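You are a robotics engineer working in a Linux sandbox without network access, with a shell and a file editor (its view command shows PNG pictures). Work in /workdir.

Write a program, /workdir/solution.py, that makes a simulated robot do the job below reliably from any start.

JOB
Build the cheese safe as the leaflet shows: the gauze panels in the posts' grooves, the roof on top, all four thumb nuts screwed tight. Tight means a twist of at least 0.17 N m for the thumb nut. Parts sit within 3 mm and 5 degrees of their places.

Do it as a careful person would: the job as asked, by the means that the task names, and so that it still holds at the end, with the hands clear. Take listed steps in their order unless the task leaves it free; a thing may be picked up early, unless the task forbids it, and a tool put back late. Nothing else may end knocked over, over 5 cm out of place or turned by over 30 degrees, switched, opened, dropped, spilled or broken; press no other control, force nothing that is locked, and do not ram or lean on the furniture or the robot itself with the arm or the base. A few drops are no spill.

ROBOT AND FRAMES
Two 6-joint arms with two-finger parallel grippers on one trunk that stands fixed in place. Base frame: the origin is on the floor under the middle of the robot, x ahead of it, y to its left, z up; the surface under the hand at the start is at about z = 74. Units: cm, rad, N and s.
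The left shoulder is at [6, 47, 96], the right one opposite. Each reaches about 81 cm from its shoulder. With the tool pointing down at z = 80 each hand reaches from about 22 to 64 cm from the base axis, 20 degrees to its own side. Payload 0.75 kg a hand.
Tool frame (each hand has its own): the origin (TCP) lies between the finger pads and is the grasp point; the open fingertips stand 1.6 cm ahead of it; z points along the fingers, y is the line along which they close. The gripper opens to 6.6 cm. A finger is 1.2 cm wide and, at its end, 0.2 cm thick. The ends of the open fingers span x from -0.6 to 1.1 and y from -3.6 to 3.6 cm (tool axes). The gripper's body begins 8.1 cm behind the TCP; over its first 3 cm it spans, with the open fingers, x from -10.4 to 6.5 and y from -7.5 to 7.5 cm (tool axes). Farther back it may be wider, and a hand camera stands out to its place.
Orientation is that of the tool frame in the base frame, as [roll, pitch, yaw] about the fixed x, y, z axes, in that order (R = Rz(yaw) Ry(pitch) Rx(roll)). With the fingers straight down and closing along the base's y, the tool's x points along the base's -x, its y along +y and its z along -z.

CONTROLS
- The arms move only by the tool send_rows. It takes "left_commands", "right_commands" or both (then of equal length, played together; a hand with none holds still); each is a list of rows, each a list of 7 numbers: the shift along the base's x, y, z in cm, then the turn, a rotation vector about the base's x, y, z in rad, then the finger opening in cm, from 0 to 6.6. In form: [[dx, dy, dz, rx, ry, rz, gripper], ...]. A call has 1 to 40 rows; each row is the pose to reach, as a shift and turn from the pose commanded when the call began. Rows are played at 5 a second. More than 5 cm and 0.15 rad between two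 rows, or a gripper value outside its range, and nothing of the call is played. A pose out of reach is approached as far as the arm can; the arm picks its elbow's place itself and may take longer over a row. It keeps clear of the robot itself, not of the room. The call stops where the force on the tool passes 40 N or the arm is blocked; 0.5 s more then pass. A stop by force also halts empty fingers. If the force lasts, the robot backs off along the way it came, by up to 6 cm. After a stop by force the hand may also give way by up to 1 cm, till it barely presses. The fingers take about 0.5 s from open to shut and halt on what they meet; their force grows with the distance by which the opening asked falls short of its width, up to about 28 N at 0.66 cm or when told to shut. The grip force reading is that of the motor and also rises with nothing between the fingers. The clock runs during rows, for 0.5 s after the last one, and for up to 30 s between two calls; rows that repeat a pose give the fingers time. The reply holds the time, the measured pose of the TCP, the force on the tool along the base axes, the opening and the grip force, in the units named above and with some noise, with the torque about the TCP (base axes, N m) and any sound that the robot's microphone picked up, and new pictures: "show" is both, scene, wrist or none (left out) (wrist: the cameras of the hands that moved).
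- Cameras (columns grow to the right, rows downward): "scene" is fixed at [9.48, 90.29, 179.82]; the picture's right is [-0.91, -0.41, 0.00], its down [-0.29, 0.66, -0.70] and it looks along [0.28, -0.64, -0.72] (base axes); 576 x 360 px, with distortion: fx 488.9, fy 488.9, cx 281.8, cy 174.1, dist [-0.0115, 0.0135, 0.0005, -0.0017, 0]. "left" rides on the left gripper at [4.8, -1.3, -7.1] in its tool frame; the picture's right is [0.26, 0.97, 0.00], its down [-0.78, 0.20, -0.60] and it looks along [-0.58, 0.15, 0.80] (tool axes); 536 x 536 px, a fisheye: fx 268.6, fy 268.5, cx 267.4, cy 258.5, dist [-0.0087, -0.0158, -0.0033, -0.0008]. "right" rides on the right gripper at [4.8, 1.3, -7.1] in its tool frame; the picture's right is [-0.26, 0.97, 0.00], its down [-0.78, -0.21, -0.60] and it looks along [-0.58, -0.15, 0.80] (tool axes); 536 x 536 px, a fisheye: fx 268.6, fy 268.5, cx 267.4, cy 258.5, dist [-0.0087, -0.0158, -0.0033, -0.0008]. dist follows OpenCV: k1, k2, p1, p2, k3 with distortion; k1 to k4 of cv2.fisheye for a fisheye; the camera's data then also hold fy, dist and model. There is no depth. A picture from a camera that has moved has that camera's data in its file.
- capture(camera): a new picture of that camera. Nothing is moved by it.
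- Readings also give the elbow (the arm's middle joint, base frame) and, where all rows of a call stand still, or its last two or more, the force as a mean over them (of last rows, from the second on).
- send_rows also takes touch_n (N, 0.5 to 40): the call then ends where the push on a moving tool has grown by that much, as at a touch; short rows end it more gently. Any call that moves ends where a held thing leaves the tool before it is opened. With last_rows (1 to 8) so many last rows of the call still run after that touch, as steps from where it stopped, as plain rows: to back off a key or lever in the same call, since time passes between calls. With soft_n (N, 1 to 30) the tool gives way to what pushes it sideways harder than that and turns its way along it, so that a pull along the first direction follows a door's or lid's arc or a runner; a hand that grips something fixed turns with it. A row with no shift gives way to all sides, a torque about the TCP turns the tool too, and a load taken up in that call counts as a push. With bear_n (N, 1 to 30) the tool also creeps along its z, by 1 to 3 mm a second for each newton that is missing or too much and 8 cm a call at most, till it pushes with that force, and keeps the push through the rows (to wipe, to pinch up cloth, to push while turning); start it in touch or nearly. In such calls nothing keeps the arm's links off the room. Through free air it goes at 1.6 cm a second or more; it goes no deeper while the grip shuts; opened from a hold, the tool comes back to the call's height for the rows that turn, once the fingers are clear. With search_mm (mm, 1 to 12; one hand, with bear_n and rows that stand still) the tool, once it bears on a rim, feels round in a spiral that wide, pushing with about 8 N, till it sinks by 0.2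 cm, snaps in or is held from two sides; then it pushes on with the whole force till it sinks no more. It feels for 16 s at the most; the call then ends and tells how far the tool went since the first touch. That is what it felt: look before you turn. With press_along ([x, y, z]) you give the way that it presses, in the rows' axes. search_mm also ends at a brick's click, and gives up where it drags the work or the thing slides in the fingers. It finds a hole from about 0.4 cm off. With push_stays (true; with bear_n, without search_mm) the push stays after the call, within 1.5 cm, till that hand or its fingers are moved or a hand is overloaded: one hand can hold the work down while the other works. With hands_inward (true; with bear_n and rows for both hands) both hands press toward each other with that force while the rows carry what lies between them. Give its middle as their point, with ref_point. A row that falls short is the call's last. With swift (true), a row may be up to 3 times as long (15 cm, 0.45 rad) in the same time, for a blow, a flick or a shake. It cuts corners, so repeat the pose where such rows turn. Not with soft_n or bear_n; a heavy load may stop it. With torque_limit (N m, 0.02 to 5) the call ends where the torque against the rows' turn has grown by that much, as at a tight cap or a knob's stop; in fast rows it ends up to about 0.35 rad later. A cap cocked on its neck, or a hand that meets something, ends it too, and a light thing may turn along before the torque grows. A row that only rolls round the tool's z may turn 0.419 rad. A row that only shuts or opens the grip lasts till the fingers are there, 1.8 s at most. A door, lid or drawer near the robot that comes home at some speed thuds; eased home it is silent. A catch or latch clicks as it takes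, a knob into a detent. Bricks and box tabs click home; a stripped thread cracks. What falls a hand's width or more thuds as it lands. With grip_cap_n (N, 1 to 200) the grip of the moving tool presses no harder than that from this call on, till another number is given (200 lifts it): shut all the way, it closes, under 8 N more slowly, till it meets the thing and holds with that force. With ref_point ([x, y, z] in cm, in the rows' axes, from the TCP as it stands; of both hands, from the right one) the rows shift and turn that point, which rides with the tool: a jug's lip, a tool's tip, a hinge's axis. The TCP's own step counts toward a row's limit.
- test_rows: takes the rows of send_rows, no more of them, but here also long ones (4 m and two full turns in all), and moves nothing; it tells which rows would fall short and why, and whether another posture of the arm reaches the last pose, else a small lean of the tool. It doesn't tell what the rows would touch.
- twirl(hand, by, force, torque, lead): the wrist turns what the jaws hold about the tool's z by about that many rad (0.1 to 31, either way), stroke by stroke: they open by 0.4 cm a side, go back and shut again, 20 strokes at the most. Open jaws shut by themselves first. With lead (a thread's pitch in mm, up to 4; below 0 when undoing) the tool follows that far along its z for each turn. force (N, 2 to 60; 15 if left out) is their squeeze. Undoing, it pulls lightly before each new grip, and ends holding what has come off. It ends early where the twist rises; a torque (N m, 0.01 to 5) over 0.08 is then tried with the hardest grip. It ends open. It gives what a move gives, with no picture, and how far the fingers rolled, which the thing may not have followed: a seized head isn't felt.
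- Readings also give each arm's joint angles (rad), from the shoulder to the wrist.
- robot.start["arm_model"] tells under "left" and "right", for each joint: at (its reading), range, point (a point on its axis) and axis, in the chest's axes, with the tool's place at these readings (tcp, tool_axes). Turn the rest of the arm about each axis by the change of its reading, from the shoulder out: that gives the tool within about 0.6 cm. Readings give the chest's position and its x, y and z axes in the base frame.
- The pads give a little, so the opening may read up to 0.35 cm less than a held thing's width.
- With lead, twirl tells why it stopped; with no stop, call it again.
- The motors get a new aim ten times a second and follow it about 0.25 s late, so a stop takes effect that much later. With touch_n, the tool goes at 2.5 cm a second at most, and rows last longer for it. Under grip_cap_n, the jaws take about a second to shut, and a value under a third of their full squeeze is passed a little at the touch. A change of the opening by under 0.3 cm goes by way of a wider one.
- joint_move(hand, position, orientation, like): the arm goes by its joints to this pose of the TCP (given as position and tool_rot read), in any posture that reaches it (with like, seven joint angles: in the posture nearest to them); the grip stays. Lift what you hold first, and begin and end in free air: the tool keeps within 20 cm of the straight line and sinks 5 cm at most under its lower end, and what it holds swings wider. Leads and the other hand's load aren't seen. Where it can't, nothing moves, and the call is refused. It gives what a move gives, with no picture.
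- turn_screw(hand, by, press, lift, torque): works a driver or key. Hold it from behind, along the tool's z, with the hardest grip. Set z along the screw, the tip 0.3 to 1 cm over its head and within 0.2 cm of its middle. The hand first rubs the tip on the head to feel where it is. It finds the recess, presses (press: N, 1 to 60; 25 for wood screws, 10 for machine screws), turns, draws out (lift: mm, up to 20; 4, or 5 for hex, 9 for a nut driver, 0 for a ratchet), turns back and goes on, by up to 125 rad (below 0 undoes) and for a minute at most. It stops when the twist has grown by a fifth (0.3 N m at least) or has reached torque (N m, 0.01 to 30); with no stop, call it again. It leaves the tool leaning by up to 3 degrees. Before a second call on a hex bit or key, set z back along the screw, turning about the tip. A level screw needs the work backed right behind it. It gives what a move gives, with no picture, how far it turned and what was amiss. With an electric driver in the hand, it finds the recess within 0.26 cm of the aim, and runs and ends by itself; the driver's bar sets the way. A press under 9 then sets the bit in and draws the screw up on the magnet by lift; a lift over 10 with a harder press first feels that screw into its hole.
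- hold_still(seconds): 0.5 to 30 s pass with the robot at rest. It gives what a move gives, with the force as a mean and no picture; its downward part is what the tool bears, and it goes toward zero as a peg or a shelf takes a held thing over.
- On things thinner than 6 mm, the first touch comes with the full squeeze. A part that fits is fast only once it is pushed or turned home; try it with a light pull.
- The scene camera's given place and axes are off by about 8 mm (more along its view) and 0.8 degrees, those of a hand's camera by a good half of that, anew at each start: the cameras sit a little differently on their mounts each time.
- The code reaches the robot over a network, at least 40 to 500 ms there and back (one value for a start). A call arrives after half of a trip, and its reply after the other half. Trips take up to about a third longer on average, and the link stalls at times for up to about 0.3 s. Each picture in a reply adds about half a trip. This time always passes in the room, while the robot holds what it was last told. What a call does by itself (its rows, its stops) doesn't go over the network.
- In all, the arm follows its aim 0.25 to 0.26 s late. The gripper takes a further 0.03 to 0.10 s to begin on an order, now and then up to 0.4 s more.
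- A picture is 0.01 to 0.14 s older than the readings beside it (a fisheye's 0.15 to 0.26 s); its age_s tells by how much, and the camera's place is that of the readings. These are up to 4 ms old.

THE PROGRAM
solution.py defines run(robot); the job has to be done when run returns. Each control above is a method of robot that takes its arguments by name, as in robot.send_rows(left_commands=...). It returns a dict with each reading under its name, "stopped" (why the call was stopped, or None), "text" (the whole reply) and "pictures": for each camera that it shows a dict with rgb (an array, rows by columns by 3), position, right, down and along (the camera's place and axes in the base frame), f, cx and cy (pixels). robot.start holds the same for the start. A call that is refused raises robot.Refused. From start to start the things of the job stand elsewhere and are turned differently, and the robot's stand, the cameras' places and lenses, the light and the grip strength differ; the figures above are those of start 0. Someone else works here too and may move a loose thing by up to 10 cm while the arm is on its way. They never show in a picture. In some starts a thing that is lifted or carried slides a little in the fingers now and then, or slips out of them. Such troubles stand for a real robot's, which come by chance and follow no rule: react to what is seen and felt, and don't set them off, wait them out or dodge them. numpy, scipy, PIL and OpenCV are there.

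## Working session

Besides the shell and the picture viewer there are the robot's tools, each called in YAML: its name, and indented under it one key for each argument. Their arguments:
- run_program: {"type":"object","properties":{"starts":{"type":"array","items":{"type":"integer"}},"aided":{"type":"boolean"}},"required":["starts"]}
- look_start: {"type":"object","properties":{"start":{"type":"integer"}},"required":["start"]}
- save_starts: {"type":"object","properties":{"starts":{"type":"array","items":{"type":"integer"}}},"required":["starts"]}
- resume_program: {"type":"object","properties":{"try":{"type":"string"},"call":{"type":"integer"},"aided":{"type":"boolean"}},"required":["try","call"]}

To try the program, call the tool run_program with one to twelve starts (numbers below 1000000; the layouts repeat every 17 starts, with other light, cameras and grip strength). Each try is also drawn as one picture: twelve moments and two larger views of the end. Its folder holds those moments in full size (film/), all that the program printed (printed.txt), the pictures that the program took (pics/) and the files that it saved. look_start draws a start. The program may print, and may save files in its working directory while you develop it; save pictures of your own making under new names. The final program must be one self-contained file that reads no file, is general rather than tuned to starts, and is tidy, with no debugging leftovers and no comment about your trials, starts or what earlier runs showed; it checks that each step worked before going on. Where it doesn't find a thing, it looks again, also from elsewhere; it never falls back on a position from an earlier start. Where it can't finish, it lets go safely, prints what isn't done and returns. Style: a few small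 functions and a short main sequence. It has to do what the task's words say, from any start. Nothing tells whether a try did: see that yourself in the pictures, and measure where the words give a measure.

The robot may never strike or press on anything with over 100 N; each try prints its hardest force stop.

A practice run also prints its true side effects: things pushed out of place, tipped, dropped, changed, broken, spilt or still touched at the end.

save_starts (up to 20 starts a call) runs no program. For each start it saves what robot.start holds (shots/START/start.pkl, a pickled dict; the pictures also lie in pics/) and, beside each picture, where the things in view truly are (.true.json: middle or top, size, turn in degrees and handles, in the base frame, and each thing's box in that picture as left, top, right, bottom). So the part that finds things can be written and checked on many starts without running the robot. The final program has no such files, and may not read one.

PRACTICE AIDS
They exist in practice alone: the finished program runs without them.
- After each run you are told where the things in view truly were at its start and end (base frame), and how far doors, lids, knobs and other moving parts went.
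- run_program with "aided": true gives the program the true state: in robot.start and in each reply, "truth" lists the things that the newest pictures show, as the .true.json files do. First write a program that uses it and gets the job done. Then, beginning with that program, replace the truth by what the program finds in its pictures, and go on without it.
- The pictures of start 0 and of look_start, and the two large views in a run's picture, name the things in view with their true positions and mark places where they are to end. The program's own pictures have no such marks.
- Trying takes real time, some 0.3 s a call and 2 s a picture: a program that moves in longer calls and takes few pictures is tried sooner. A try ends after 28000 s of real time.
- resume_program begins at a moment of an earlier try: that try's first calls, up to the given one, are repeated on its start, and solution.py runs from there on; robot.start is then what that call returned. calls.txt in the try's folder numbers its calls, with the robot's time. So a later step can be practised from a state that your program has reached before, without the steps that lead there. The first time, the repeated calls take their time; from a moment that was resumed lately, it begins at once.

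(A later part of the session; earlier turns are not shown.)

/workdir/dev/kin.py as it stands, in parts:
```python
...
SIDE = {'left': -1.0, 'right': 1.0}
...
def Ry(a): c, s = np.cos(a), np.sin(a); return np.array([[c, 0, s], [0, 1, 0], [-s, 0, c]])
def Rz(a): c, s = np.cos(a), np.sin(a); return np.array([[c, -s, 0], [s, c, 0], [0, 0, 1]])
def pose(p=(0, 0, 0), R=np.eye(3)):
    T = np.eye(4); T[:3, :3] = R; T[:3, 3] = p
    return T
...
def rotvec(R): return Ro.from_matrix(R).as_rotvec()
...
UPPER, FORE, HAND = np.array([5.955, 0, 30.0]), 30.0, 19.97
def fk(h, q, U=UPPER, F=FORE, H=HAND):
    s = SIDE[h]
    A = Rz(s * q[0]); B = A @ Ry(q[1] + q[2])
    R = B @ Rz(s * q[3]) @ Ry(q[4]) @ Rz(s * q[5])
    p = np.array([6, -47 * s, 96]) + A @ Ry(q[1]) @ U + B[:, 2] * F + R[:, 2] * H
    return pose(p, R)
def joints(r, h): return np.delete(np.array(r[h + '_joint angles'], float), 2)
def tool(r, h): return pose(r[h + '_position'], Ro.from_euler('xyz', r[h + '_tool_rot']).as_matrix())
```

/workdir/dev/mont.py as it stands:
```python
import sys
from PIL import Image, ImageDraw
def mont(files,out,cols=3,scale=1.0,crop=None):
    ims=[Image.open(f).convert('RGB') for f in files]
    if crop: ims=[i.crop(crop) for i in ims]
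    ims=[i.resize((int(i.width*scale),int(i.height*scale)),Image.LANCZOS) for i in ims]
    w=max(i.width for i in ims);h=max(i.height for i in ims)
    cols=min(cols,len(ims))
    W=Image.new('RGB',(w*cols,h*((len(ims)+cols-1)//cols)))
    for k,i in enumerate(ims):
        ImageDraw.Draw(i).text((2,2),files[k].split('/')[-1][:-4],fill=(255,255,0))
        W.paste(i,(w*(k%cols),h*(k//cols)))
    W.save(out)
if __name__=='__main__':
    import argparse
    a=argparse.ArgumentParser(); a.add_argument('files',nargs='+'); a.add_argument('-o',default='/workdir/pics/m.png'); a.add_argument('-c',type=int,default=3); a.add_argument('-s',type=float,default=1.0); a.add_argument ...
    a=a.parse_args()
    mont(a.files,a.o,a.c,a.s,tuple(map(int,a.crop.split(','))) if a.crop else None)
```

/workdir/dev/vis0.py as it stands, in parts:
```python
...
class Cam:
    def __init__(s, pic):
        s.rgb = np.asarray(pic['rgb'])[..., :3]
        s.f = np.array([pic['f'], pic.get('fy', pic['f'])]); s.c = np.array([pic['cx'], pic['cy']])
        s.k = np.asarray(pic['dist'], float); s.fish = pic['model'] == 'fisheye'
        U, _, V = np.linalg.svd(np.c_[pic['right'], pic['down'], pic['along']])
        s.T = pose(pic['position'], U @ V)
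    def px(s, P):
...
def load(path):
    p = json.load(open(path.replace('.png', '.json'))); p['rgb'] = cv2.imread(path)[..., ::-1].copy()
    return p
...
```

View /workdir/pics/m.png

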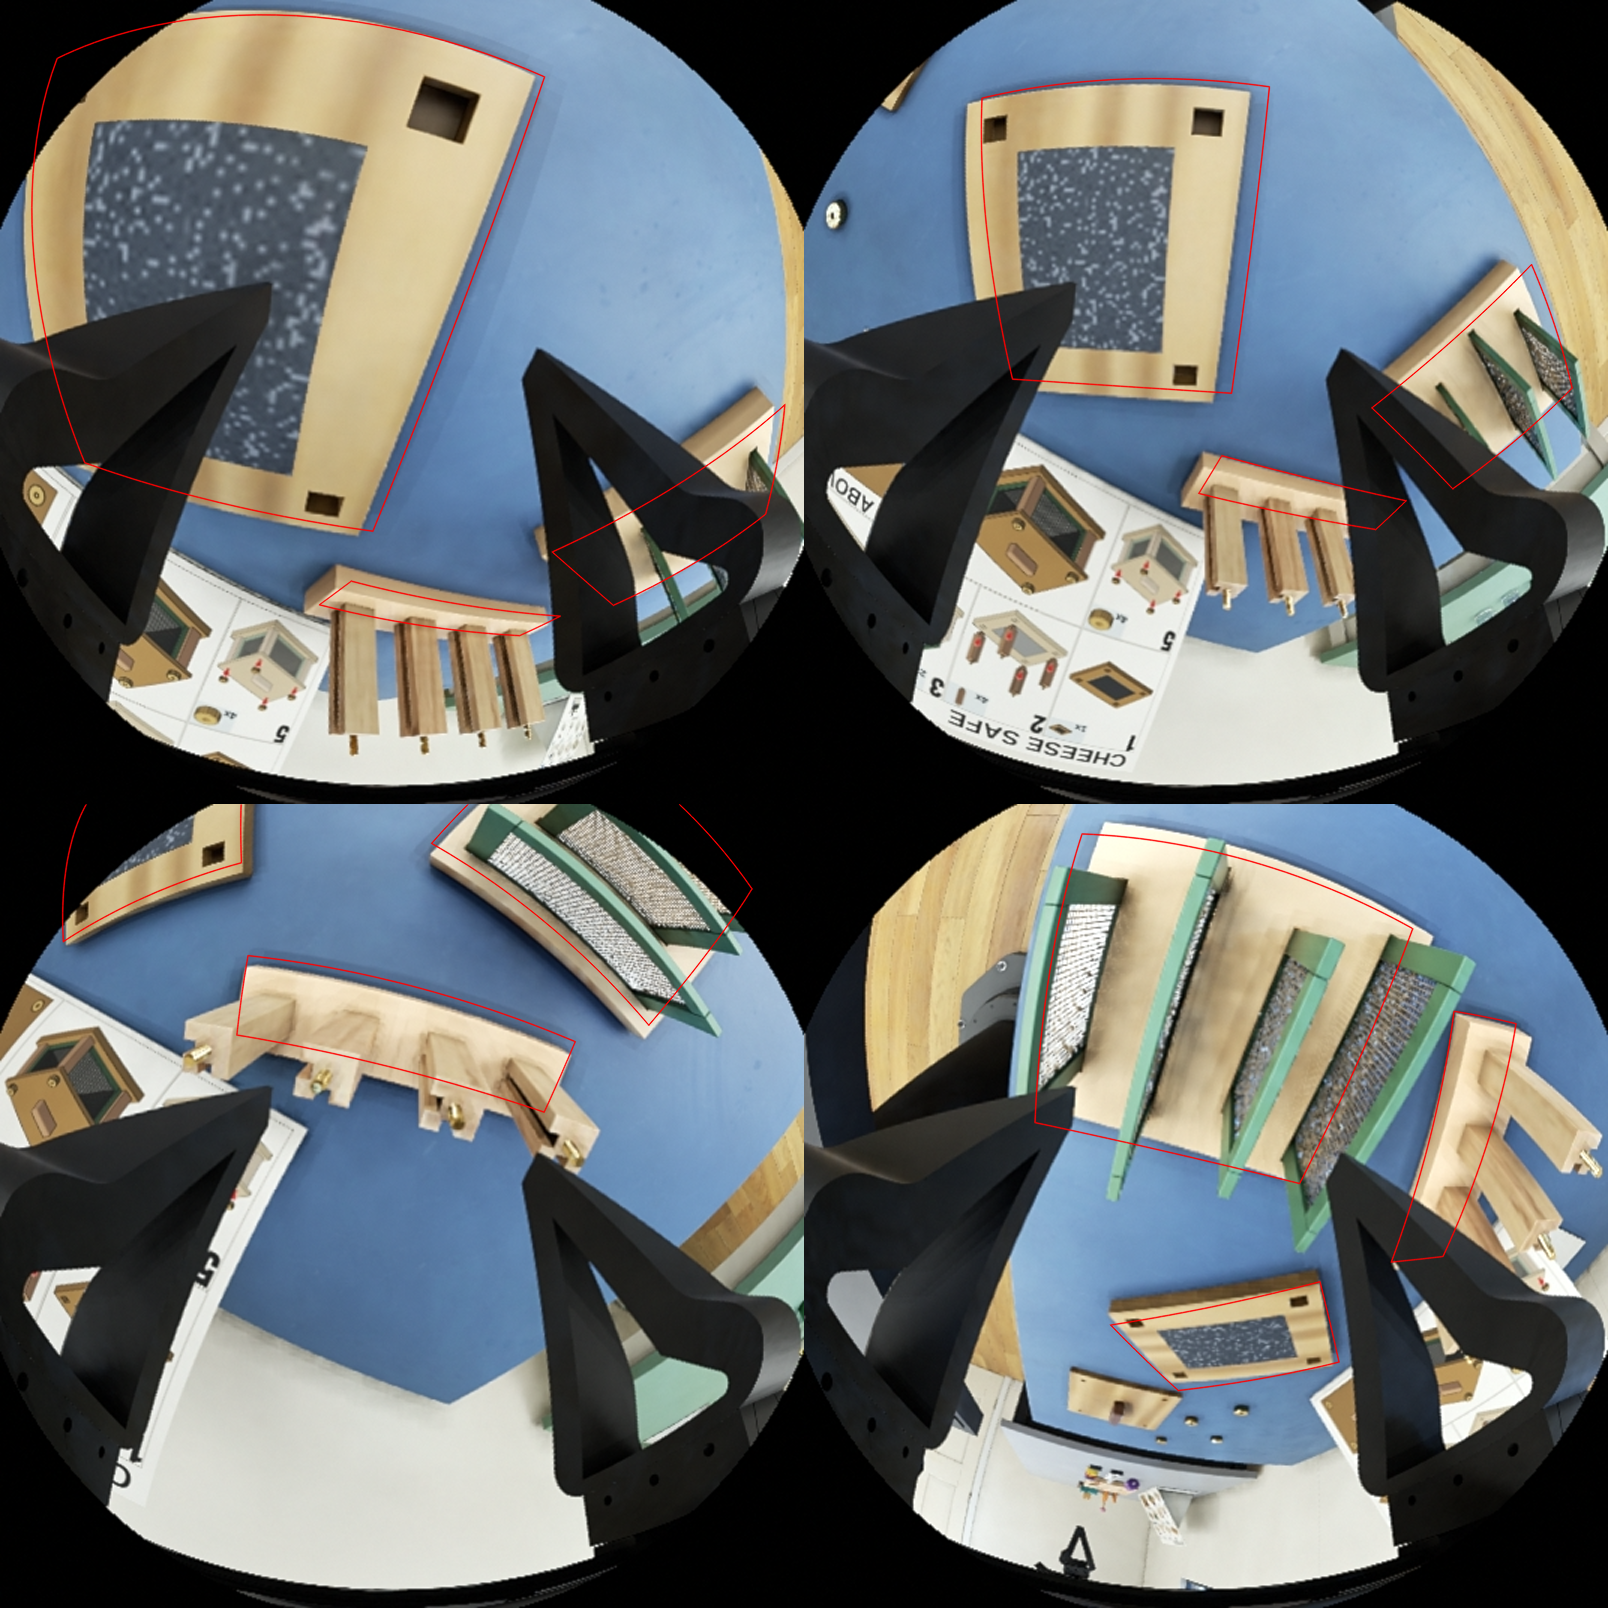

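```bash
cd /workdir && python3 - <<'EOF'
import sys; sys.path.insert(0,'dev')
from vis0 import *
import pickle
out=[]
for s in range(17):
    st=pickle.load(open(f'shots/{s}/start.pkl','rb')); p=st['pictures']['scene']
    res=0.33
    xs=np.arange(95,10,-res); ys=np.arange(65,-65,-res)
    Y,X=np.meshgrid(ys,xs); P=np.stack([X,Y,0*X+74],-1)-p['position']
    Pc=P@np.c_[p['right'],p['down'],p['along']]
    uv=(Pc[...,:2]/Pc[...,2:]*p['f']+[p['cx'],p['cy']]).astype(np.float32)
    im=cv2.remap(np.ascontiguousarray(p['rgb']),uv[...,0],uv[...,1],cv2.INTER_LINEAR)
    f=lambda x,y:(int((65-y)/res),int((95-x)/res))
    for y in (47,-47): cv2.circle(im,f(6,y),int(59/res),(255,0,0),1)
    for x in (20,30,40): cv2.line(im,f(x,65),f(x,-65),(255,255,0),1)
    cv2.putText(im,str(s),(5,20),0,0.7,(255,0,255),2)
    out.append(im)
out+= [0*out[0]]*3
cv2.imwrite('pics/m.png',np.vstack([np.hstack(out[i:i+4]) for i in range(0,20,4)])[...,::-1])
EOF
```

```text
(no output)
```

View /workdir/pics/m.png

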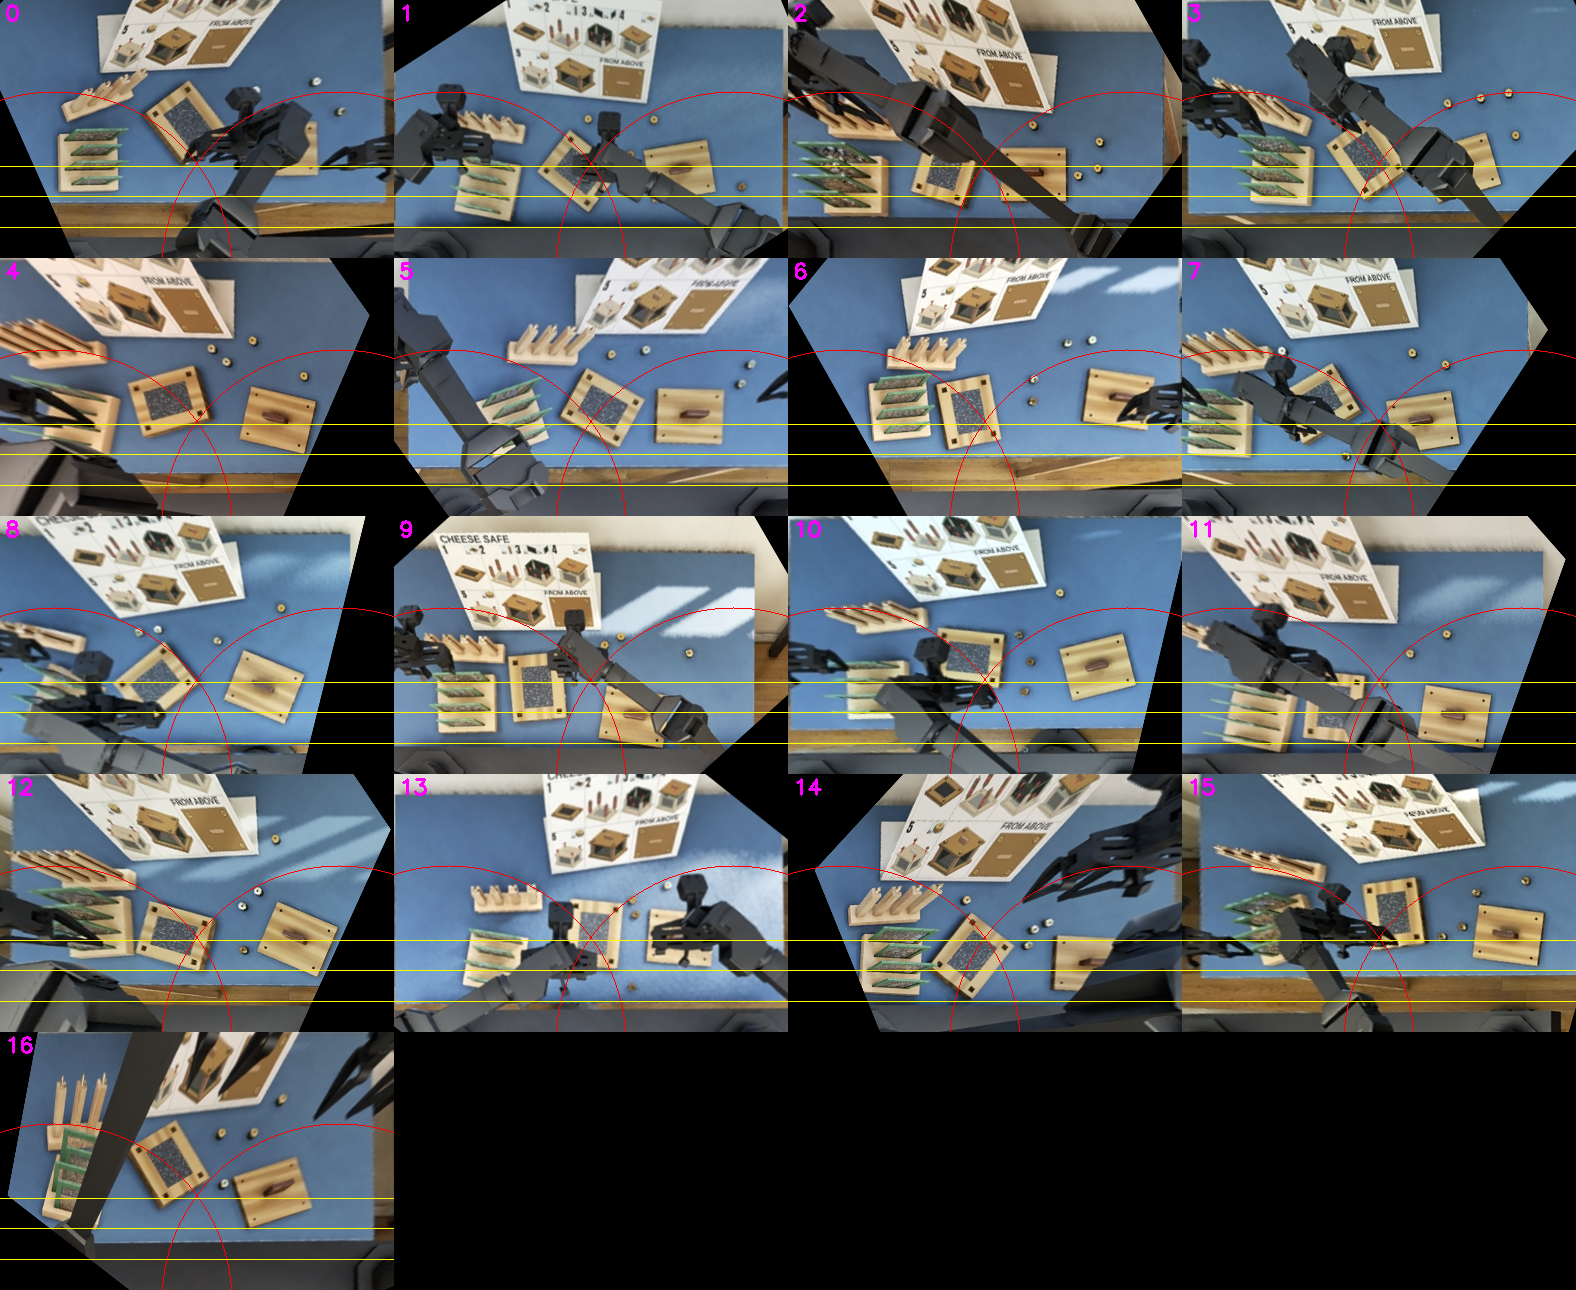

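```bash
cd /workdir && cat >> dev/kin.py <<'EOF'
LOW = np.array([-3.054, -1.815, 0.035, -3.054, -1.832, -3.054]); HIGH = np.array([3.054, 1.221, 3.106, 3.054, 2.199, 3.054])
def ik(h, T):
    """Elbow-up, wrist-down joint angles for a tool pose, or None."""
    s = SIDE[h]; w = T[:3, 3] - HAND * T[:3, 2] - [6, -47 * s, 96]
    a = np.arctan2(w[1], w[0]); d = np.linalg.norm(w); u = np.linalg.norm(UPPER)
    c = (d * d - u * u - FORE ** 2) / (2 * u * FORE)
    if abs(c) > 1: return None
    bend = np.arccos(c); off = np.arctan2(UPPER[0], UPPER[2])
    q1 = np.arctan2(np.hypot(w[0], w[1]), w[2]) - np.arctan2(FORE * np.sin(bend), u + FORE * c) - off
    q2 = bend + off
    W = (Rz(a) @ Ry(q1 + q2)).T @ T[:3, :3]
    return np.array([s * a, q1, q2, s * np.arctan2(W[1, 2], W[0, 2]), np.arccos(np.clip(W[2, 2], -1, 1)), s * np.arctan2(W[2, 1], -W[2, 0])])
def jac(h, q):
    T = fk(h, q); J = np.zeros((6, 6))
    for i in range(6):
        U = fk(h, q + 1e-5 * np.eye(6)[i])
        J[:, i] = np.r_[U[:3, 3] - T[:3, 3], rotvec(U[:3, :3] @ T[:3, :3].T)] / 1e-5
    return J
def down(yaw, lean=0.0):
    """Tool pointing down, its camera looking toward yaw; lean tips the fingers that way."""
    return Rz(yaw) @ Ry(np.pi - lean)
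EOF
cat > dev/exp2.py <<'EOF'
import pickle, time
LOG=[]
class Arm:
    def __init__(s, robot, h):
        s.robot=robot; s.h=h; s.r=robot.start; s.cmd=tool(s.r,h); s.g=6.6
    def rows(s, Ts, g=None, tag='', **kw):
        if g is not None: s.g=g
        rows=[[*(T[:3,3]-s.cmd[:3,3]),*rotvec(T[:3,:3]@s.cmd[:3,:3].T),s.g] for T in Ts]
        r=s.robot.send_rows(**{s.h+'_commands':[[float(v) for v in x] for x in rows]},**kw)
        s.r=r; s.cmd=Ts[-1]; LOG.append(dict(r,h=s.h,cmd=s.cmd,tag=tag,wall=time.time()))
        if r['stopped']: print('STOP',r['stopped'],r['text'][:300])
        return r
    def go(s,T,g=None,hold=1,step=3,**kw):
        q0=ik(s.h,s.cmd); q1=ik(s.h,T)
        if q1 is None or (q1<LOW).any() or (q1>HIGH).any(): print('skip',T[:3,3],q1); return
        n=int(max(np.linalg.norm(T[:3,3]-s.cmd[:3,3])/step,np.linalg.norm(q1-q0)/0.12))+1
        Ts=[fk(s.h,q0+(q1-q0)*(i+1)/n) for i in range(n)]+[T]*hold
        while len(Ts)>40: s.rows(Ts[:30],g); Ts=Ts[30:]
        return s.rows(Ts,g,**kw)
def run(robot):
    D=np.radians
    L=Arm(robot,'left'); R=Arm(robot,'right')
    tr={t['name']:t for t in robot.start['truth']}
    b=np.array(tr['cheese safe base']['centre'])
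    for A,p,yaw in ((R,[50,-45,82],-20),):
        A.go(pose([45,-45,92],down(D(yaw))))
        for g in (6.6,4.5,2.4,0.6,0,6.6):
            A.go(pose(p,down(D(yaw))),g=g,hold=5,show='wrist',tag='finger')
    R.go(pose([30,-45,98],down(0)))
    for yaw in (-150,-100,-50,0,50,100,0):
        L.go(pose([b[0]-2,b[1]+3,93],down(D(yaw))),show='wrist',tag='view')
    for d,yaw,lean in (((-5,8,20),-50,0),((-5,8,20),-50,20),((3,-3,17),-50,25),((0,0,10),-50,10),((-5,5,8),-50,0),((-5,5,14),40,20),((-5,5,14),40,-20),((-5,5,14),-140,20),((-5,5,14),-140,-20),((-5,5,14),-50,-15),((-12,5,25),0,10),((-8,20,25),-60,10),((0,22,22),-90,0)):
        L.go(pose(b+d,down(D(yaw),D(lean))),show='wrist',tag='view')
    T0=pose(b+[-3,3,14],down(D(-50))); L.go(T0,tag='small')
    rng=np.random.default_rng(0); q0=ik('left',T0)
    for k in range(60):
        q=q0+rng.normal(size=6)*np.array([1,1,1,2,2,2])*0.012
        L.rows([fk('left',q)]*(1+k%3),tag='small',**({'show':'wrist'} if k%10==0 else {}))
    r=robot.hold_still(seconds=5); LOG.append(dict(r,h='left',cmd=L.cmd,tag='hold',wall=time.time()))
    T=pose(b+[0,0,5],down(D(-50),D(10))); L.go(T,g=5)
    r=L.rows([pose(b+[0,0,z],T[:3,:3]) for z in np.arange(4.5,0.0,-0.5)],tag='press',show='both'); print(r['text'])
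    r=L.rows([pose(b+[0,-y,0.5],T[:3,:3]) for y in np.arange(0.5,3,0.5)]+[pose(b+[-x,-2.5,0.5],T[:3,:3]) for x in np.arange(0.5,6.5,0.5)],tag='drag',show='both'); print(r['text'])
    print([t for t in r['truth'] if 'base' in t['name']])
    r=L.rows([pose(b+[-6,-2.5,0.5],Rz(a)@T[:3,:3]) for a in np.arange(0.05,0.8,0.05)],tag='drag',show='both')
    print([t for t in r['truth'] if 'base' in t['name']])
    L.go(pose(b+[-6,-2.5,15],L.cmd[:3,:3]),show='both')
    pickle.dump(LOG,open('log.pkl','wb'))
EOF
cat dev/kin.py dev/exp2.py > solution.py
```

```text
(no output)
```

run_program:
  starts: [1,2]
  aided: true

```text
start 1: the program crashed; ended at 119 s after 70 calls; force stops 0; side effects: none; picture: runs/003_start1/film.png
truly, at the start (base frame, cm): cheese safe base middle [36.6, 3.5, 75.0], turned -128.0 degrees; corner post middle [51.5, 40.9, 81.0], turned -98.0 degrees; corner post middle [50.7, 35.5, 81.0], turned -98.0 degrees; corner post middle [49.9, 30.0, 81.0], turned -98.0 degrees; corner post middle [49.1, 24.6, 81.0], turned -98.0 degrees; short gauze panel middle [23.8, 34.9, 79.3], turned -101.0 degrees; long gauze panel middle [28.5, 34.0, 79.3], turned -101.0 degrees; short gauze panel middle [33.2, 33.1, 79.3], turned -101.0 degrees; long gauze panel middle [37.9, 32.2, 79.3], turned -101.0 degrees; cheese safe roof middle [37.0, -29.9, 75.9], turned -80.0 degrees; thumb nut middle [31.8, -50.8, 74.6], turned 3.0 degrees; thumb nut middle [42.4, -13.5, 74.6], turned 29.0 degrees; thumb nut middle [54.0, 0.6, 74.6], turned -80.0 degrees; thumb nut middle [53.9, -21.3, 74.6], turned -25.0 degrees; panel holder middle [30.9, 33.6, 75.1], turned -101.0 degrees; post holder middle [50.3, 32.8, 75.0], turned -98.0 degrees
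truly, at the end (base frame, cm): cheese safe base middle [36.6, 3.5, 75.0], turned -128.0 degrees; corner post middle [51.5, 40.9, 81.0], turned -98.0 degrees; corner post middle [50.7, 35.5, 81.0], turned -98.0 degrees; corner post middle [49.9, 30.0, 81.0], turned -98.0 degrees; corner post middle [49.1, 24.6, 81.0], turned -98.0 degrees; short gauze panel middle [23.8, 34.9, 79.3], turned -101.0 degrees; long gauze panel middle [28.5, 34.0, 79.3], turned -101.0 degrees; short gauze panel middle [33.2, 33.1, 79.3], turned -101.0 degrees; long gauze panel middle [37.9, 32.2, 79.3], turned -101.0 degrees; cheese safe roof middle [37.0, -29.9, 75.9], turned -80.0 degrees; thumb nut middle [31.8, -50.8, 74.6], turned 3.0 degrees; thumb nut middle [42.4, -13.5, 74.6], turned 29.0 degrees; thumb nut middle [54.0, 0.6, 74.6], turned -80.0 degrees; thumb nut middle [53.9, -21.3, 74.6], turned -25.0 degrees; panel holder middle [30.9, 33.6, 75.1], turned -101.0 degrees; post holder middle [50.3, 32.8, 75.0], turned -98.0 degrees
Traceback (most recent call last):
  File "solution.py", line 85, in run
    L.rows([fk('left',q)]*(1+k%3),tag='small',**({'show':'wrist'} if k%10==0 else {}))
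    ~~~~~~^^^^^^^^^^^^^^^^^^^^^^^^^^^^^^^^^^^^^^^^^^^^^^^^^^^^^^^^^^^^^^^^^^^^^^^^^^^^
  File "solution.py", line 56, in rows
    r=s.robot.send_rows(**{s.h+'_commands':[[float(v) for v in x] for x in rows]},**kw)
Refused: row 1 steps farther than a row can; nothing moved

start 2: the program crashed; ended at 152 s after 70 calls; force stops 0; side effects: none; picture: runs/003_start2/film.png
truly, at the start (base frame, cm): cheese safe base middle [38.1, 10.2, 75.0], turned -16.0 degrees; corner post middle [51.6, 45.5, 81.0], turned -92.0 degrees; corner post middle [51.3, 40.0, 81.0], turned -92.0 degrees; corner post middle [51.1, 34.6, 81.0], turned -92.0 degrees; corner post middle [50.8, 29.1, 81.0], turned -92.0 degrees; short gauze panel middle [24.9, 40.2, 79.3], turned -90.0 degrees; long gauze panel middle [29.7, 40.2, 79.3], turned -90.0 degrees; short gauze panel middle [34.5, 40.2, 79.3], turned -90.0 degrees; long gauze panel middle [39.3, 40.2, 79.3], turned -90.0 degrees; cheese safe roof middle [36.5, -17.6, 75.9], turned -89.0 degrees; thumb nut middle [52.7, -17.4, 74.6], turned 102.0 degrees; thumb nut middle [36.2, -32.3, 74.6], turned 156.0 degrees; thumb nut middle [38.6, -38.8, 74.6], turned 55.0 degrees; thumb nut middle [47.3, -39.4, 74.6], turned 52.0 degrees; panel holder middle [32.1, 40.2, 75.1], turned -90.0 degrees; post holder middle [51.2, 37.3, 75.0], turned -92.0 degrees
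truly, at the end (base frame, cm): cheese safe base middle [38.1, 10.2, 75.0], turned -16.0 degrees; corner post middle [51.6, 45.5, 81.0], turned -92.0 degrees; corner post middle [51.3, 40.0, 81.0], turned -92.0 degrees; corner post middle [51.1, 34.6, 81.0], turned -92.0 degrees; corner post middle [50.8, 29.1, 81.0], turned -92.0 degrees; short gauze panel middle [24.9, 40.2, 79.3], turned -90.0 degrees; long gauze panel middle [29.7, 40.2, 79.3], turned -90.0 degrees; short gauze panel middle [34.5, 40.2, 79.3], turned -90.0 degrees; long gauze panel middle [39.3, 40.2, 79.3], turned -90.0 degrees; cheese safe roof middle [36.5, -17.6, 75.9], turned -89.0 degrees; thumb nut middle [52.7, -17.4, 74.6], turned 102.0 degrees; thumb nut middle [36.2, -32.3, 74.6], turned 156.0 degrees; thumb nut middle [38.6, -38.8, 74.6], turned 55.0 degrees; thumb nut middle [47.3, -39.4, 74.6], turned 52.0 degrees; panel holder middle [32.1, 40.2, 75.1], turned -90.0 degrees; post holder middle [51.2, 37.3, 75.0], turned -92.0 degrees
Traceback (most recent call last):
  File "solution.py", line 85, in run
    L.rows([fk('left',q)]*(1+k%3),tag='small',**({'show':'wrist'} if k%10==0 else {}))
    ~~~~~~^^^^^^^^^^^^^^^^^^^^^^^^^^^^^^^^^^^^^^^^^^^^^^^^^^^^^^^^^^^^^^^^^^^^^^^^^^^^
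  File "solution.py", line 56, in rows
    r=s.robot.send_rows(**{s.h+'_commands':[[float(v) for v in x] for x in rows]},**kw)
Refused: row 1 steps farther than a row can; nothing moved
```

```bash
cd /workdir && python3 - <<'EOF'
s=open('dev/exp2.py').read()
a=s.index("def run(robot):")
head=s[:a]
body='''
def run(robot):
    try: main(robot)
    finally: pickle.dump(LOG,open('log.pkl','wb'))
def main(robot):
    D=np.radians
    L=Arm(robot,'left'); R=Arm(robot,'right')
    tr={t['name']:t for t in robot.start['truth']}
    b=np.array(tr['cheese safe base']['centre'])
    R.go(pose([30,-45,98],down(0)))
    T0=pose(b+[-3,3,14],down(D(-50))); L.go(T0,tag='small')
    rng=np.random.default_rng(0); q0=ik('left',T0)
    for k in range(50):
        q=q0+rng.uniform(-1,1,size=6)*np.array([1,1,1,2,2,2])*0.015
        L.rows([fk('left',q)]*(1+k%3),tag='small',**({'show':'wrist'} if k%10==0 else {}))
    r=robot.hold_still(seconds=3); LOG.append(dict(r,h='left',cmd=L.cmd,tag='hold',wall=time.time()))
    T=pose(b+[0,0,5],down(D(-50),D(10))); L.go(T,g=5)
    r=L.rows([pose(b+[0,0,z],T[:3,:3]) for z in np.arange(4.5,0.0,-0.5)],tag='press',show='both'); print(r['text'])
    r=L.rows([pose(b+[0,-y,0.5],T[:3,:3]) for y in np.arange(0.5,3,0.5)]+[pose(b+[-x,-2.5,0.5],T[:3,:3]) for x in np.arange(0.5,6.5,0.5)],tag='drag',show='both'); print(r['text'])
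    print([t for t in r['truth'] if 'base' in t['name']])
    r=L.rows([pose(b+[-6,-2.5,0.5],Rz(a)@T[:3,:3]) for a in np.arange(0.05,0.8,0.05)],tag='drag',show='both')
    print([t for t in r['truth'] if 'base' in t['name']])
    L.go(pose(b+[-6,-2.5,15],L.cmd[:3,:3]),show='both')
'''
open('dev/exp2.py','w').write(head+body)
open('dev/exphead.py','w').write(head)
EOF
cat dev/kin.py dev/exp2.py > solution.py; ls runs/003_start1/pics/*.png | tr '\n' ' ' | sed 's#runs/003_start1/pics/##g'; cd runs/003_start1/pics;  python3 /workdir/dev/mont.py $(ls *right.png | sed -n 2,7p)
```

```text
000_left.png 000_right.png 000_scene.png 002_right.png 004_right.png 005_right.png 006_right.png 008_right.png 009_right.png 012_left.png 013_left.png 015_left.png 016_left.png 017_left.png 019_left.png 020_left.png 022_left.png 023_left.png 024_left.png 026_left.png 027_left.png 028_left.png 030_left.png 031_left.png 033_left.png 034_left.png 036_left.png 037_left.png 039_left.png 042_left.png 053_left.png 065_left.png 077_left.png 
```

run_program:
  starts: [3]
  aided: true

```text
start 3: the program ran to its end; ended at 84 s after 58 calls; force stops 0; side effects: none; picture: runs/004_start3/film.png
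truly, at the start (base frame, cm): cheese safe base middle [41.9, 4.4, 75.0], turned 35.0 degrees; corner post middle [58.8, 42.4, 81.0], turned -109.0 degrees; corner post middle [57.0, 37.3, 81.0], turned -109.0 degrees; corner post middle [55.2, 32.1, 81.0], turned -109.0 degrees; corner post middle [53.4, 26.9, 81.0], turned -109.0 degrees; short gauze panel middle [29.5, 32.9, 79.3], turned -94.0 degrees; long gauze panel middle [34.3, 32.6, 79.3], turned -94.0 degrees; short gauze panel middle [39.1, 32.3, 79.3], turned -94.0 degrees; long gauze panel middle [43.9, 31.9, 79.3], turned -94.0 degrees; cheese safe roof middle [38.7, -26.2, 75.9], turned -74.0 degrees; thumb nut middle [62.8, -41.6, 74.6], turned 165.0 degrees; thumb nut middle [49.0, -43.9, 74.6], turned 72.0 degrees; thumb nut middle [61.2, -32.5, 74.6], turned -86.0 degrees; thumb nut middle [59.6, -21.7, 74.6], turned -90.0 degrees; panel holder middle [36.7, 32.4, 75.1], turned -94.0 degrees; post holder middle [56.1, 34.7, 75.0], turned -109.0 degrees
truly, at the end (base frame, cm): cheese safe base middle [41.8, 4.4, 75.0], turned 35.0 degrees; corner post middle [58.8, 42.4, 81.0], turned -109.0 degrees; corner post middle [57.0, 37.3, 81.0], turned -109.0 degrees; corner post middle [55.2, 32.1, 81.0], turned -109.0 degrees; corner post middle [53.4, 26.9, 81.0], turned -109.0 degrees; short gauze panel middle [29.5, 32.9, 79.3], turned -94.0 degrees; long gauze panel middle [34.3, 32.6, 79.3], turned -94.0 degrees; short gauze panel middle [39.1, 32.3, 79.3], turned -94.0 degrees; long gauze panel middle [43.9, 31.9, 79.3], turned -94.0 degrees; cheese safe roof middle [38.7, -26.2, 75.9], turned -74.0 degrees; thumb nut middle [62.8, -41.6, 74.6], turned 165.0 degrees; thumb nut middle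 [49.0, -43.9, 74.6], turned 72.0 degrees; thumb nut middle [61.2, -32.5, 74.6], turned -86.0 degrees; thumb nut middle [59.6, -21.7, 74.6], turned -90.0 degrees; panel holder middle [36.7, 32.4, 75.1], turned -94.0 degrees; post holder middle [56.1, 34.7, 75.0], turned -109.0 degrees
clock: 72.6
left_position: [42.09, 4.09, 77.86]
left_tool_rot: [-3.126, 0.204, 2.264]
left_contact_force: [-4.7, 4.9, 20.5]
left_wrist_torque: [0.22, 0.67, -0.3]
left_finger_gap: 5.0
left_grip_force: 0.2
left_joint angles: [0.866, 0.815, 0.0, 1.272, 0.024, 0.852, -0.028]
left_elbow: [22.92, 27.41, 112.22]
right_position: [29.82, -45.01, 98.46]
right_tool_rot: [3.129, -0.003, 3.138]
right_contact_force: [1.3, -0.3, -0.2]
right_wrist_torque: [-0.01, 0.01, -0.02]
right_finger_gap: 6.6
right_grip_force: 0.0
right_joint angles: [0.072, -0.361, 0.0, 2.192, 0.014, 1.312, 0.072]
right_elbow: [0.89, -47.08, 126.3]
left joints allow a turn about the tool's z of: [2.967, -2.967]
chest position: [-0.04, 0.01, 96.01]
chest axes: [[1.0, 0.0, 0.0004], [0.0, 1.0, -0.0001], [-0.0004, 0.0001, 1.0]]
clock: 77.0
left_position: [37.85, 1.9, 77.84]
left_tool_rot: [-3.128, 0.227, 2.298]
left_contact_force: [15.6, -11.0, 14.8]
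left_wrist_torque: [0.14, 0.43, 0.05]
left_finger_gap: 4.92
left_grip_force: 0.1
left_joint angles: [0.96, 0.777, 0.0, 1.353, -0.017, 0.785, 0.126]
left_elbow: [20.58, 26.41, 113.28]
right_position: [29.82, -45.01, 98.47]
right_tool_rot: [3.129, -0.003, 3.138]
right_contact_force: [1.8, 0.5, 0.6]
right_wrist_torque: [-0.04, 0.01, -0.04]
right_finger_gap: 6.6
right_grip_force: 0.1
right_joint angles: [0.072, -0.361, 0.0, 2.192, 0.014, 1.312, 0.072]
right_elbow: [0.89, -47.08, 126.3]
left joints allow a turn about the tool's z of: [3.142, -2.793]
chest position: [-0.01, -0.0, 96.01]
chest axes: [[1.0, 0.0, 0.0], [0.0, 1.0, 0.0], [0.0, 0.0, 1.0]]
[{'name': 'cheese safe base', 'centre': [41.8, 4.4, 75.0], 'size': [21.4, 17.4, 2.0], 'yaw': 35.0, 'tilt': 0, 'foot_top_z': [74.0, 76.0]}]
[{'name': 'cheese safe base', 'centre': [41.8, 4.4, 75.0], 'size': [21.4, 17.4, 2.0], 'yaw': 35.0, 'tilt': 0, 'foot_top_z': [74.0, 76.0]}]
```

View /workdir/pics/m.png

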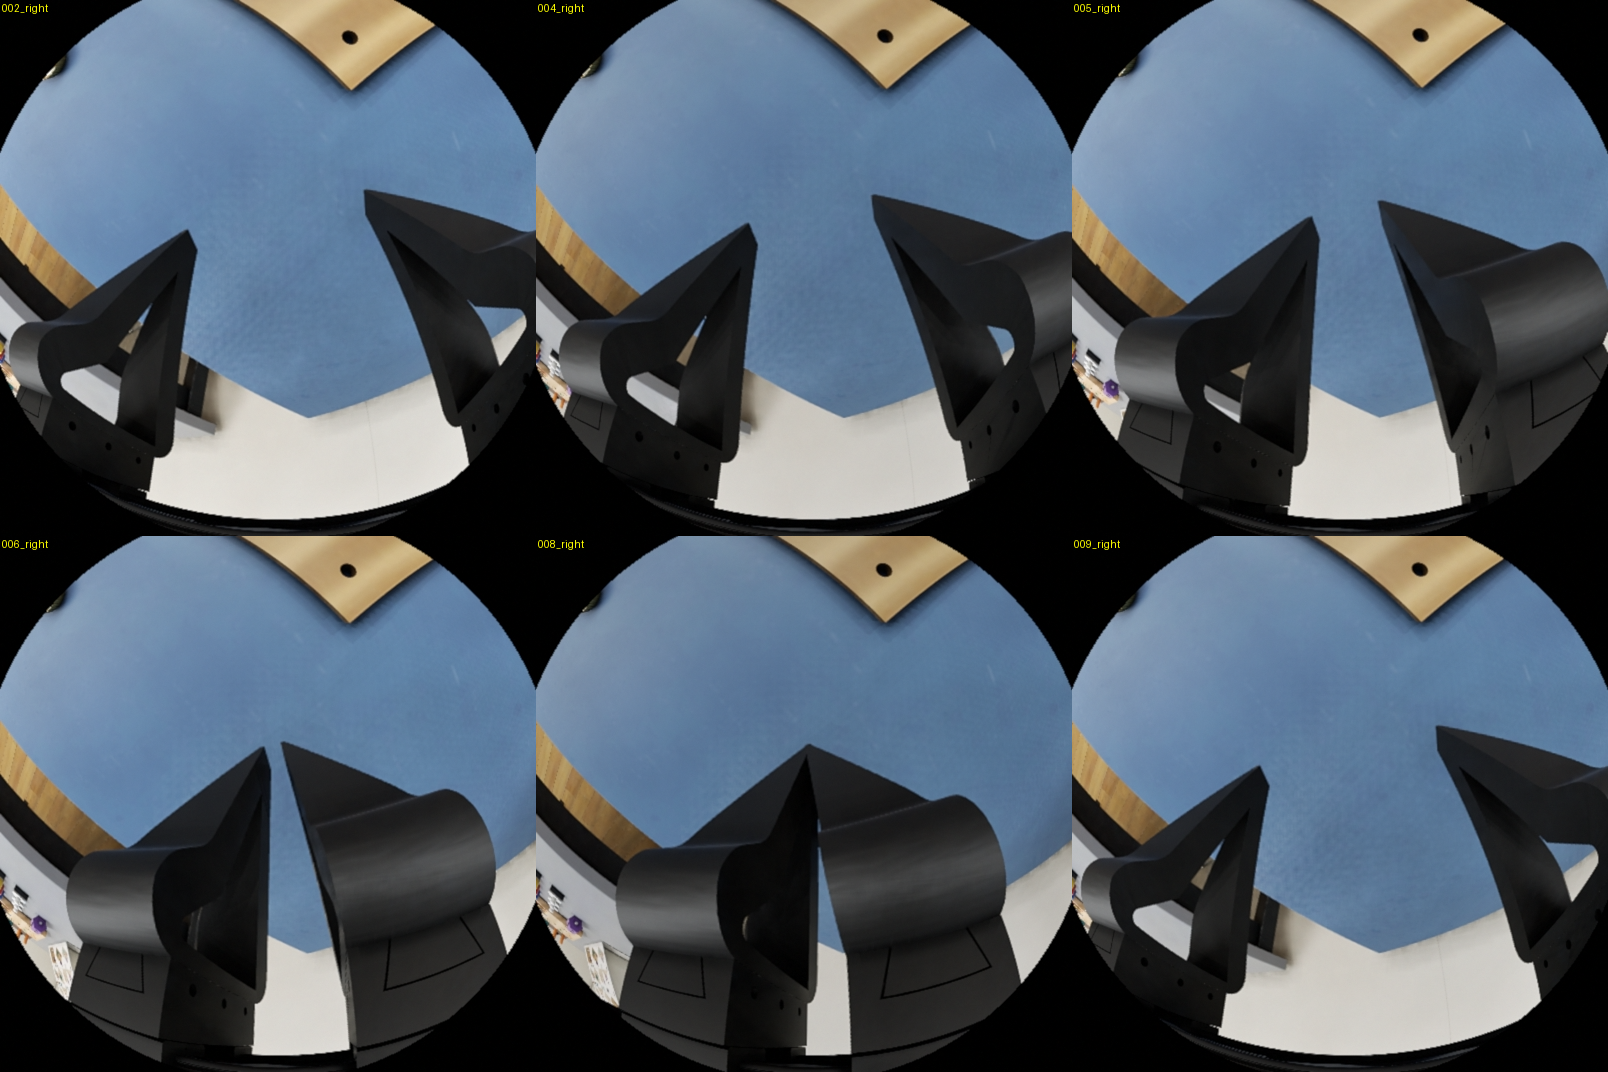

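```bash
cd /workdir && python3 - <<'EOF'
import sys; sys.path.insert(0,'dev')
from kin import *
import pickle
np.set_printoptions(precision=3,suppress=True,linewidth=200)
L=pickle.load(open('runs/004_start3/log.pkl','rb'))
S=[r for r in L if r['tag'] in('small','hold')]
E=[];TAU=[];DQ=[];prev=None
for r in S:
    q=ik('left',tool(r,'left')); qc=ik('left',r['cmd'])
    J=jac('left',q); tau=J.T@np.r_[np.array(r['left_contact_force'])/100,r['left_wrist_torque']]
    E.append(qc-q);TAU.append(tau);DQ.append(q-prev if prev is not None else 0*q);prev=q
E,TAU,DQ=map(np.array,(E,TAU,DQ))
for i in list(range(0,22))+[50,51]: print(i,(E[i]*1000).round(0),(DQ[i]*1000).round(0),TAU[i].round(2))
for j in range(6):
    a=np.polyfit(E[:,j],TAU[:,j],1); print(j,a,np.std(TAU[:,j]-np.polyval(a,E[:,j])))
    for sg in (1,-1):
        m=sg*DQ[:,j]>0.003; print('   ',sg,m.sum(),(E[m,j].mean()*1000).round(1),(E[m,j].std()*1000).round(1))
print(np.diff([r['wall'] for r in L]).round(1)); print(np.diff([r['clock'] for r in L]))
print(np.std([joints(r,'right') for r in L[3:]],0),np.std([r['right_position'] for r in L[3:]],0),np.std([r['right_tool_rot'][1] for r in L[3:]],0))
EOF
```

```text
0 [  3.  15. -24. -13.  -3.   5.] [0. 0. 0. 0. 0. 0.] [0.24 1.71 5.67 0.18 4.16 0.08]
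1 [  7.   7. -23. -18.   7.  13.] [  0.   1. -15. -24.   9.  16.] [-0.21  2.62  5.78  0.03  3.34  0.01]
2 [  6.  11.  -4. -13.  -2.   5.] [  0.   9.  -4.  50.   9. -47.] [ 0.7  -1.19 -0.18  0.25  0.15  0.05]
3 [ 12. -10.  -3. -23.   2.  19.] [  1.   0.   5. -36.  -1.  19.] [-0.19 -2.05 -4.79 -0.01 -3.15 -0.  ]
4 [  3.   2. -21. -14. -10.   8.] [ -7.   0.  -3. -12.  -0.  17.] [ 0.05  2.69  5.29  0.11  3.37 -0.01]
5 [ 7.  0. -5. -9.  2.  7.] [  6.  -0.  13.  47. -10.   2.] [-0.38 -1.83 -3.72 -0.17 -2.33 -0.05]
6 [  9.   0. -24. -20.  -2.   6.] [  0.   0.  -7.  -5.  -6. -20.] [-0.04  2.59  5.11  0.02  3.28  0.05]
7 [  3.  16. -11. -17.   1.  11.] [ -1.  -0.  11. -25.  -0.  -4.] [ 0.43 -2.67 -2.73  0.29 -0.82  0.06]
8 [  7.  -1. -26. -13.  -2.  14.] [ -0.  -0.  -1.  27. -17.  15.] [ 0.4   2.08  4.02 -0.07  2.61 -0.1 ]
9 [  6.  13. -15. -20.  12.   9.] [-15.   1.   1. -31.  24. -29.] [ 0.58 -2.53 -3.    0.35 -1.49  0.05]
10 [ 10.  -7. -26. -13.  -1.   9.] [  4.  -0.   1.  26. -26.   0.] [-0.62  2.13  2.43 -0.36  1.25  0.  ]
11 [  8.  -5. -30. -13.   6.  12.] [  5.  -1.  -7. -12.  -3.  34.] [0.12 3.17 4.41 0.1  2.2  0.01]
12 [  4.  18. -21. -17.  17.  11.] [ -2.  -0.  -1. -25.   8.  17.] [ 0.07 -1.88 -1.64  0.11 -0.72  0.01]
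13 [  9.  17. -18. -14.  11.  10.] [ 2.  1.  1. 16.  5.  5.] [-0.4  -2.73 -2.95 -0.26 -1.21 -0.03]
14 [  9.   2. -12. -16.   4.   5.] [15.  0.  2.  6.  2. -8.] [-0.51 -2.34 -3.79 -0.24 -1.97  0.  ]
15 [  3.  11. -16. -11.   2.   9.] [-10.  -1.   3.  22. -23.  -7.] [-0.55 -1.72 -1.48 -0.23 -0.18  0.01]
16 [  9.  17. -32. -15.  14.  14.] [ 9.  1. -4. -0. 40.  9.] [ 0.11  2.05  6.21 -0.16  3.98 -0.06]
17 [  4.  12. -12. -17.  -1.   6.] [-18.   5.   6.   0. -15. -36.] [ 0.13 -3.28 -3.48  0.23 -1.11  0.07]
18 [  9.  11. -28. -19.   3.  10.] [ 15.  -0.  -3. -15.  -6.  37.] [-0.3   2.39  5.95 -0.14  3.89 -0.03]
19 [  3.   5. -13. -20.  -1.   5.] [-17.   0.  -5. -30.  21. -49.] [0.2  2.76 5.98 0.2  3.44 0.04]
20 [  7.  -1.  -4. -16.   4.  10.] [18. -1.  1. -2.  2. -2.] [-0.44 -1.87 -2.84 -0.08 -1.62  0.01]
21 [  5.  -5.  -2. -16.  -8.  12.] [-10.   1.  -2.  30. -23.   9.] [ 0.21 -0.76 -1.7  -0.   -0.83 -0.04]
50 [  2.  -4. -14. -14.  -1.  10.] [ -3.   1. -15.  44.  20.  16.] [ 0.26  0.73  0.99 -0.05  0.55 -0.06]
51 [  2.  -3. -14. -14.   1.  10.] [-0. -1.  1. -0. -2.  1.] [-0.27  0.67  0.55 -0.21  0.22 -0.02]
0 [-54.625   0.303] 0.32518861912362995
    1 17 8.6 1.3
    -1 17 4.5 1.3
1 [-48.372   0.262] 1.9855589012061219
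    1 3 9.2 3.4
    -1 0 nan nan
2 [-278.782   -2.869] 2.774744594025049
    1 11 -5.2 4.4
    -1 17 -17.2 8.1
3 [-20.859  -0.344] 0.14892146022209532
    1 19 -13.1 2.4
    -1 26 -17.6 2.7
4 [-54.937   0.589] 2.18702205264023
    1 16 5.4 5.8
    -1 23 -3.1 4.0
5 [-6.813  0.072] 0.03292601721105274
    1 22 13.3 2.7
    -1 21 6.7 2.3
[ 2.   2.6  0.8  0.8  0.6  0.8  1.6  0.7  0.7  0.8  0.7  2.3  0.9  0.6  0.7  0.8  1.2  0.8  0.9  0.6  0.7  2.6  1.3  0.9  0.9  0.6  1.6  1.2  0.8  0.8  1.   2.6  0.8  0.8  0.6  0.7  1.5  0.7  0.8
  0.9  0.8  2.6  1.   0.6  0.7  0.9  1.4  0.8  0.8  0.6  0.8  3.   1.1 33.9  7.4  5.9  3.4]
[2.7 1.  1.3 1.3 0.9 1.2 1.4 0.9 1.2 1.3 1.  1.1 1.5 1.  1.1 1.4 0.9 1.2 1.3 1.  1.1 1.4 1.1 1.1 1.4 0.9 1.2 1.3 1.  1.1 1.4 0.9 1.3 1.4 0.9 1.2 1.3 1.  1.1 1.4 0.9 1.2 1.5 0.9 1.1 1.5 1.  1.1 1.4
 0.9 1.2 3.7 1.7 2.6 4.4 4.  2.2]
[0.001 0.004 0.001 0.001 0.001 0.   ] [0.026 0.013 0.057] 0.0031718805851231207<stdin>:17: RuntimeWarning: Mean of empty slice.
numpy/_core/_methods.py:144: RuntimeWarning: invalid value encountered in scalar divide
  ret = ret.dtype.type(ret / rcount)
numpy/_core/_methods.py:222: RuntimeWarning: Degrees of freedom <= 0 for slice
  ret = _var(a, axis=axis, dtype=dtype, out=out, ddof=ddof,
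numpy/_core/_methods.py:180: RuntimeWarning: invalid value encountered in divide
  arrmean = um.true_divide(arrmean, div, out=arrmean,
numpy/_core/_methods.py:214: RuntimeWarning: invalid value encountered in scalar divide
  ret = ret.dtype.type(ret / rcount)
```

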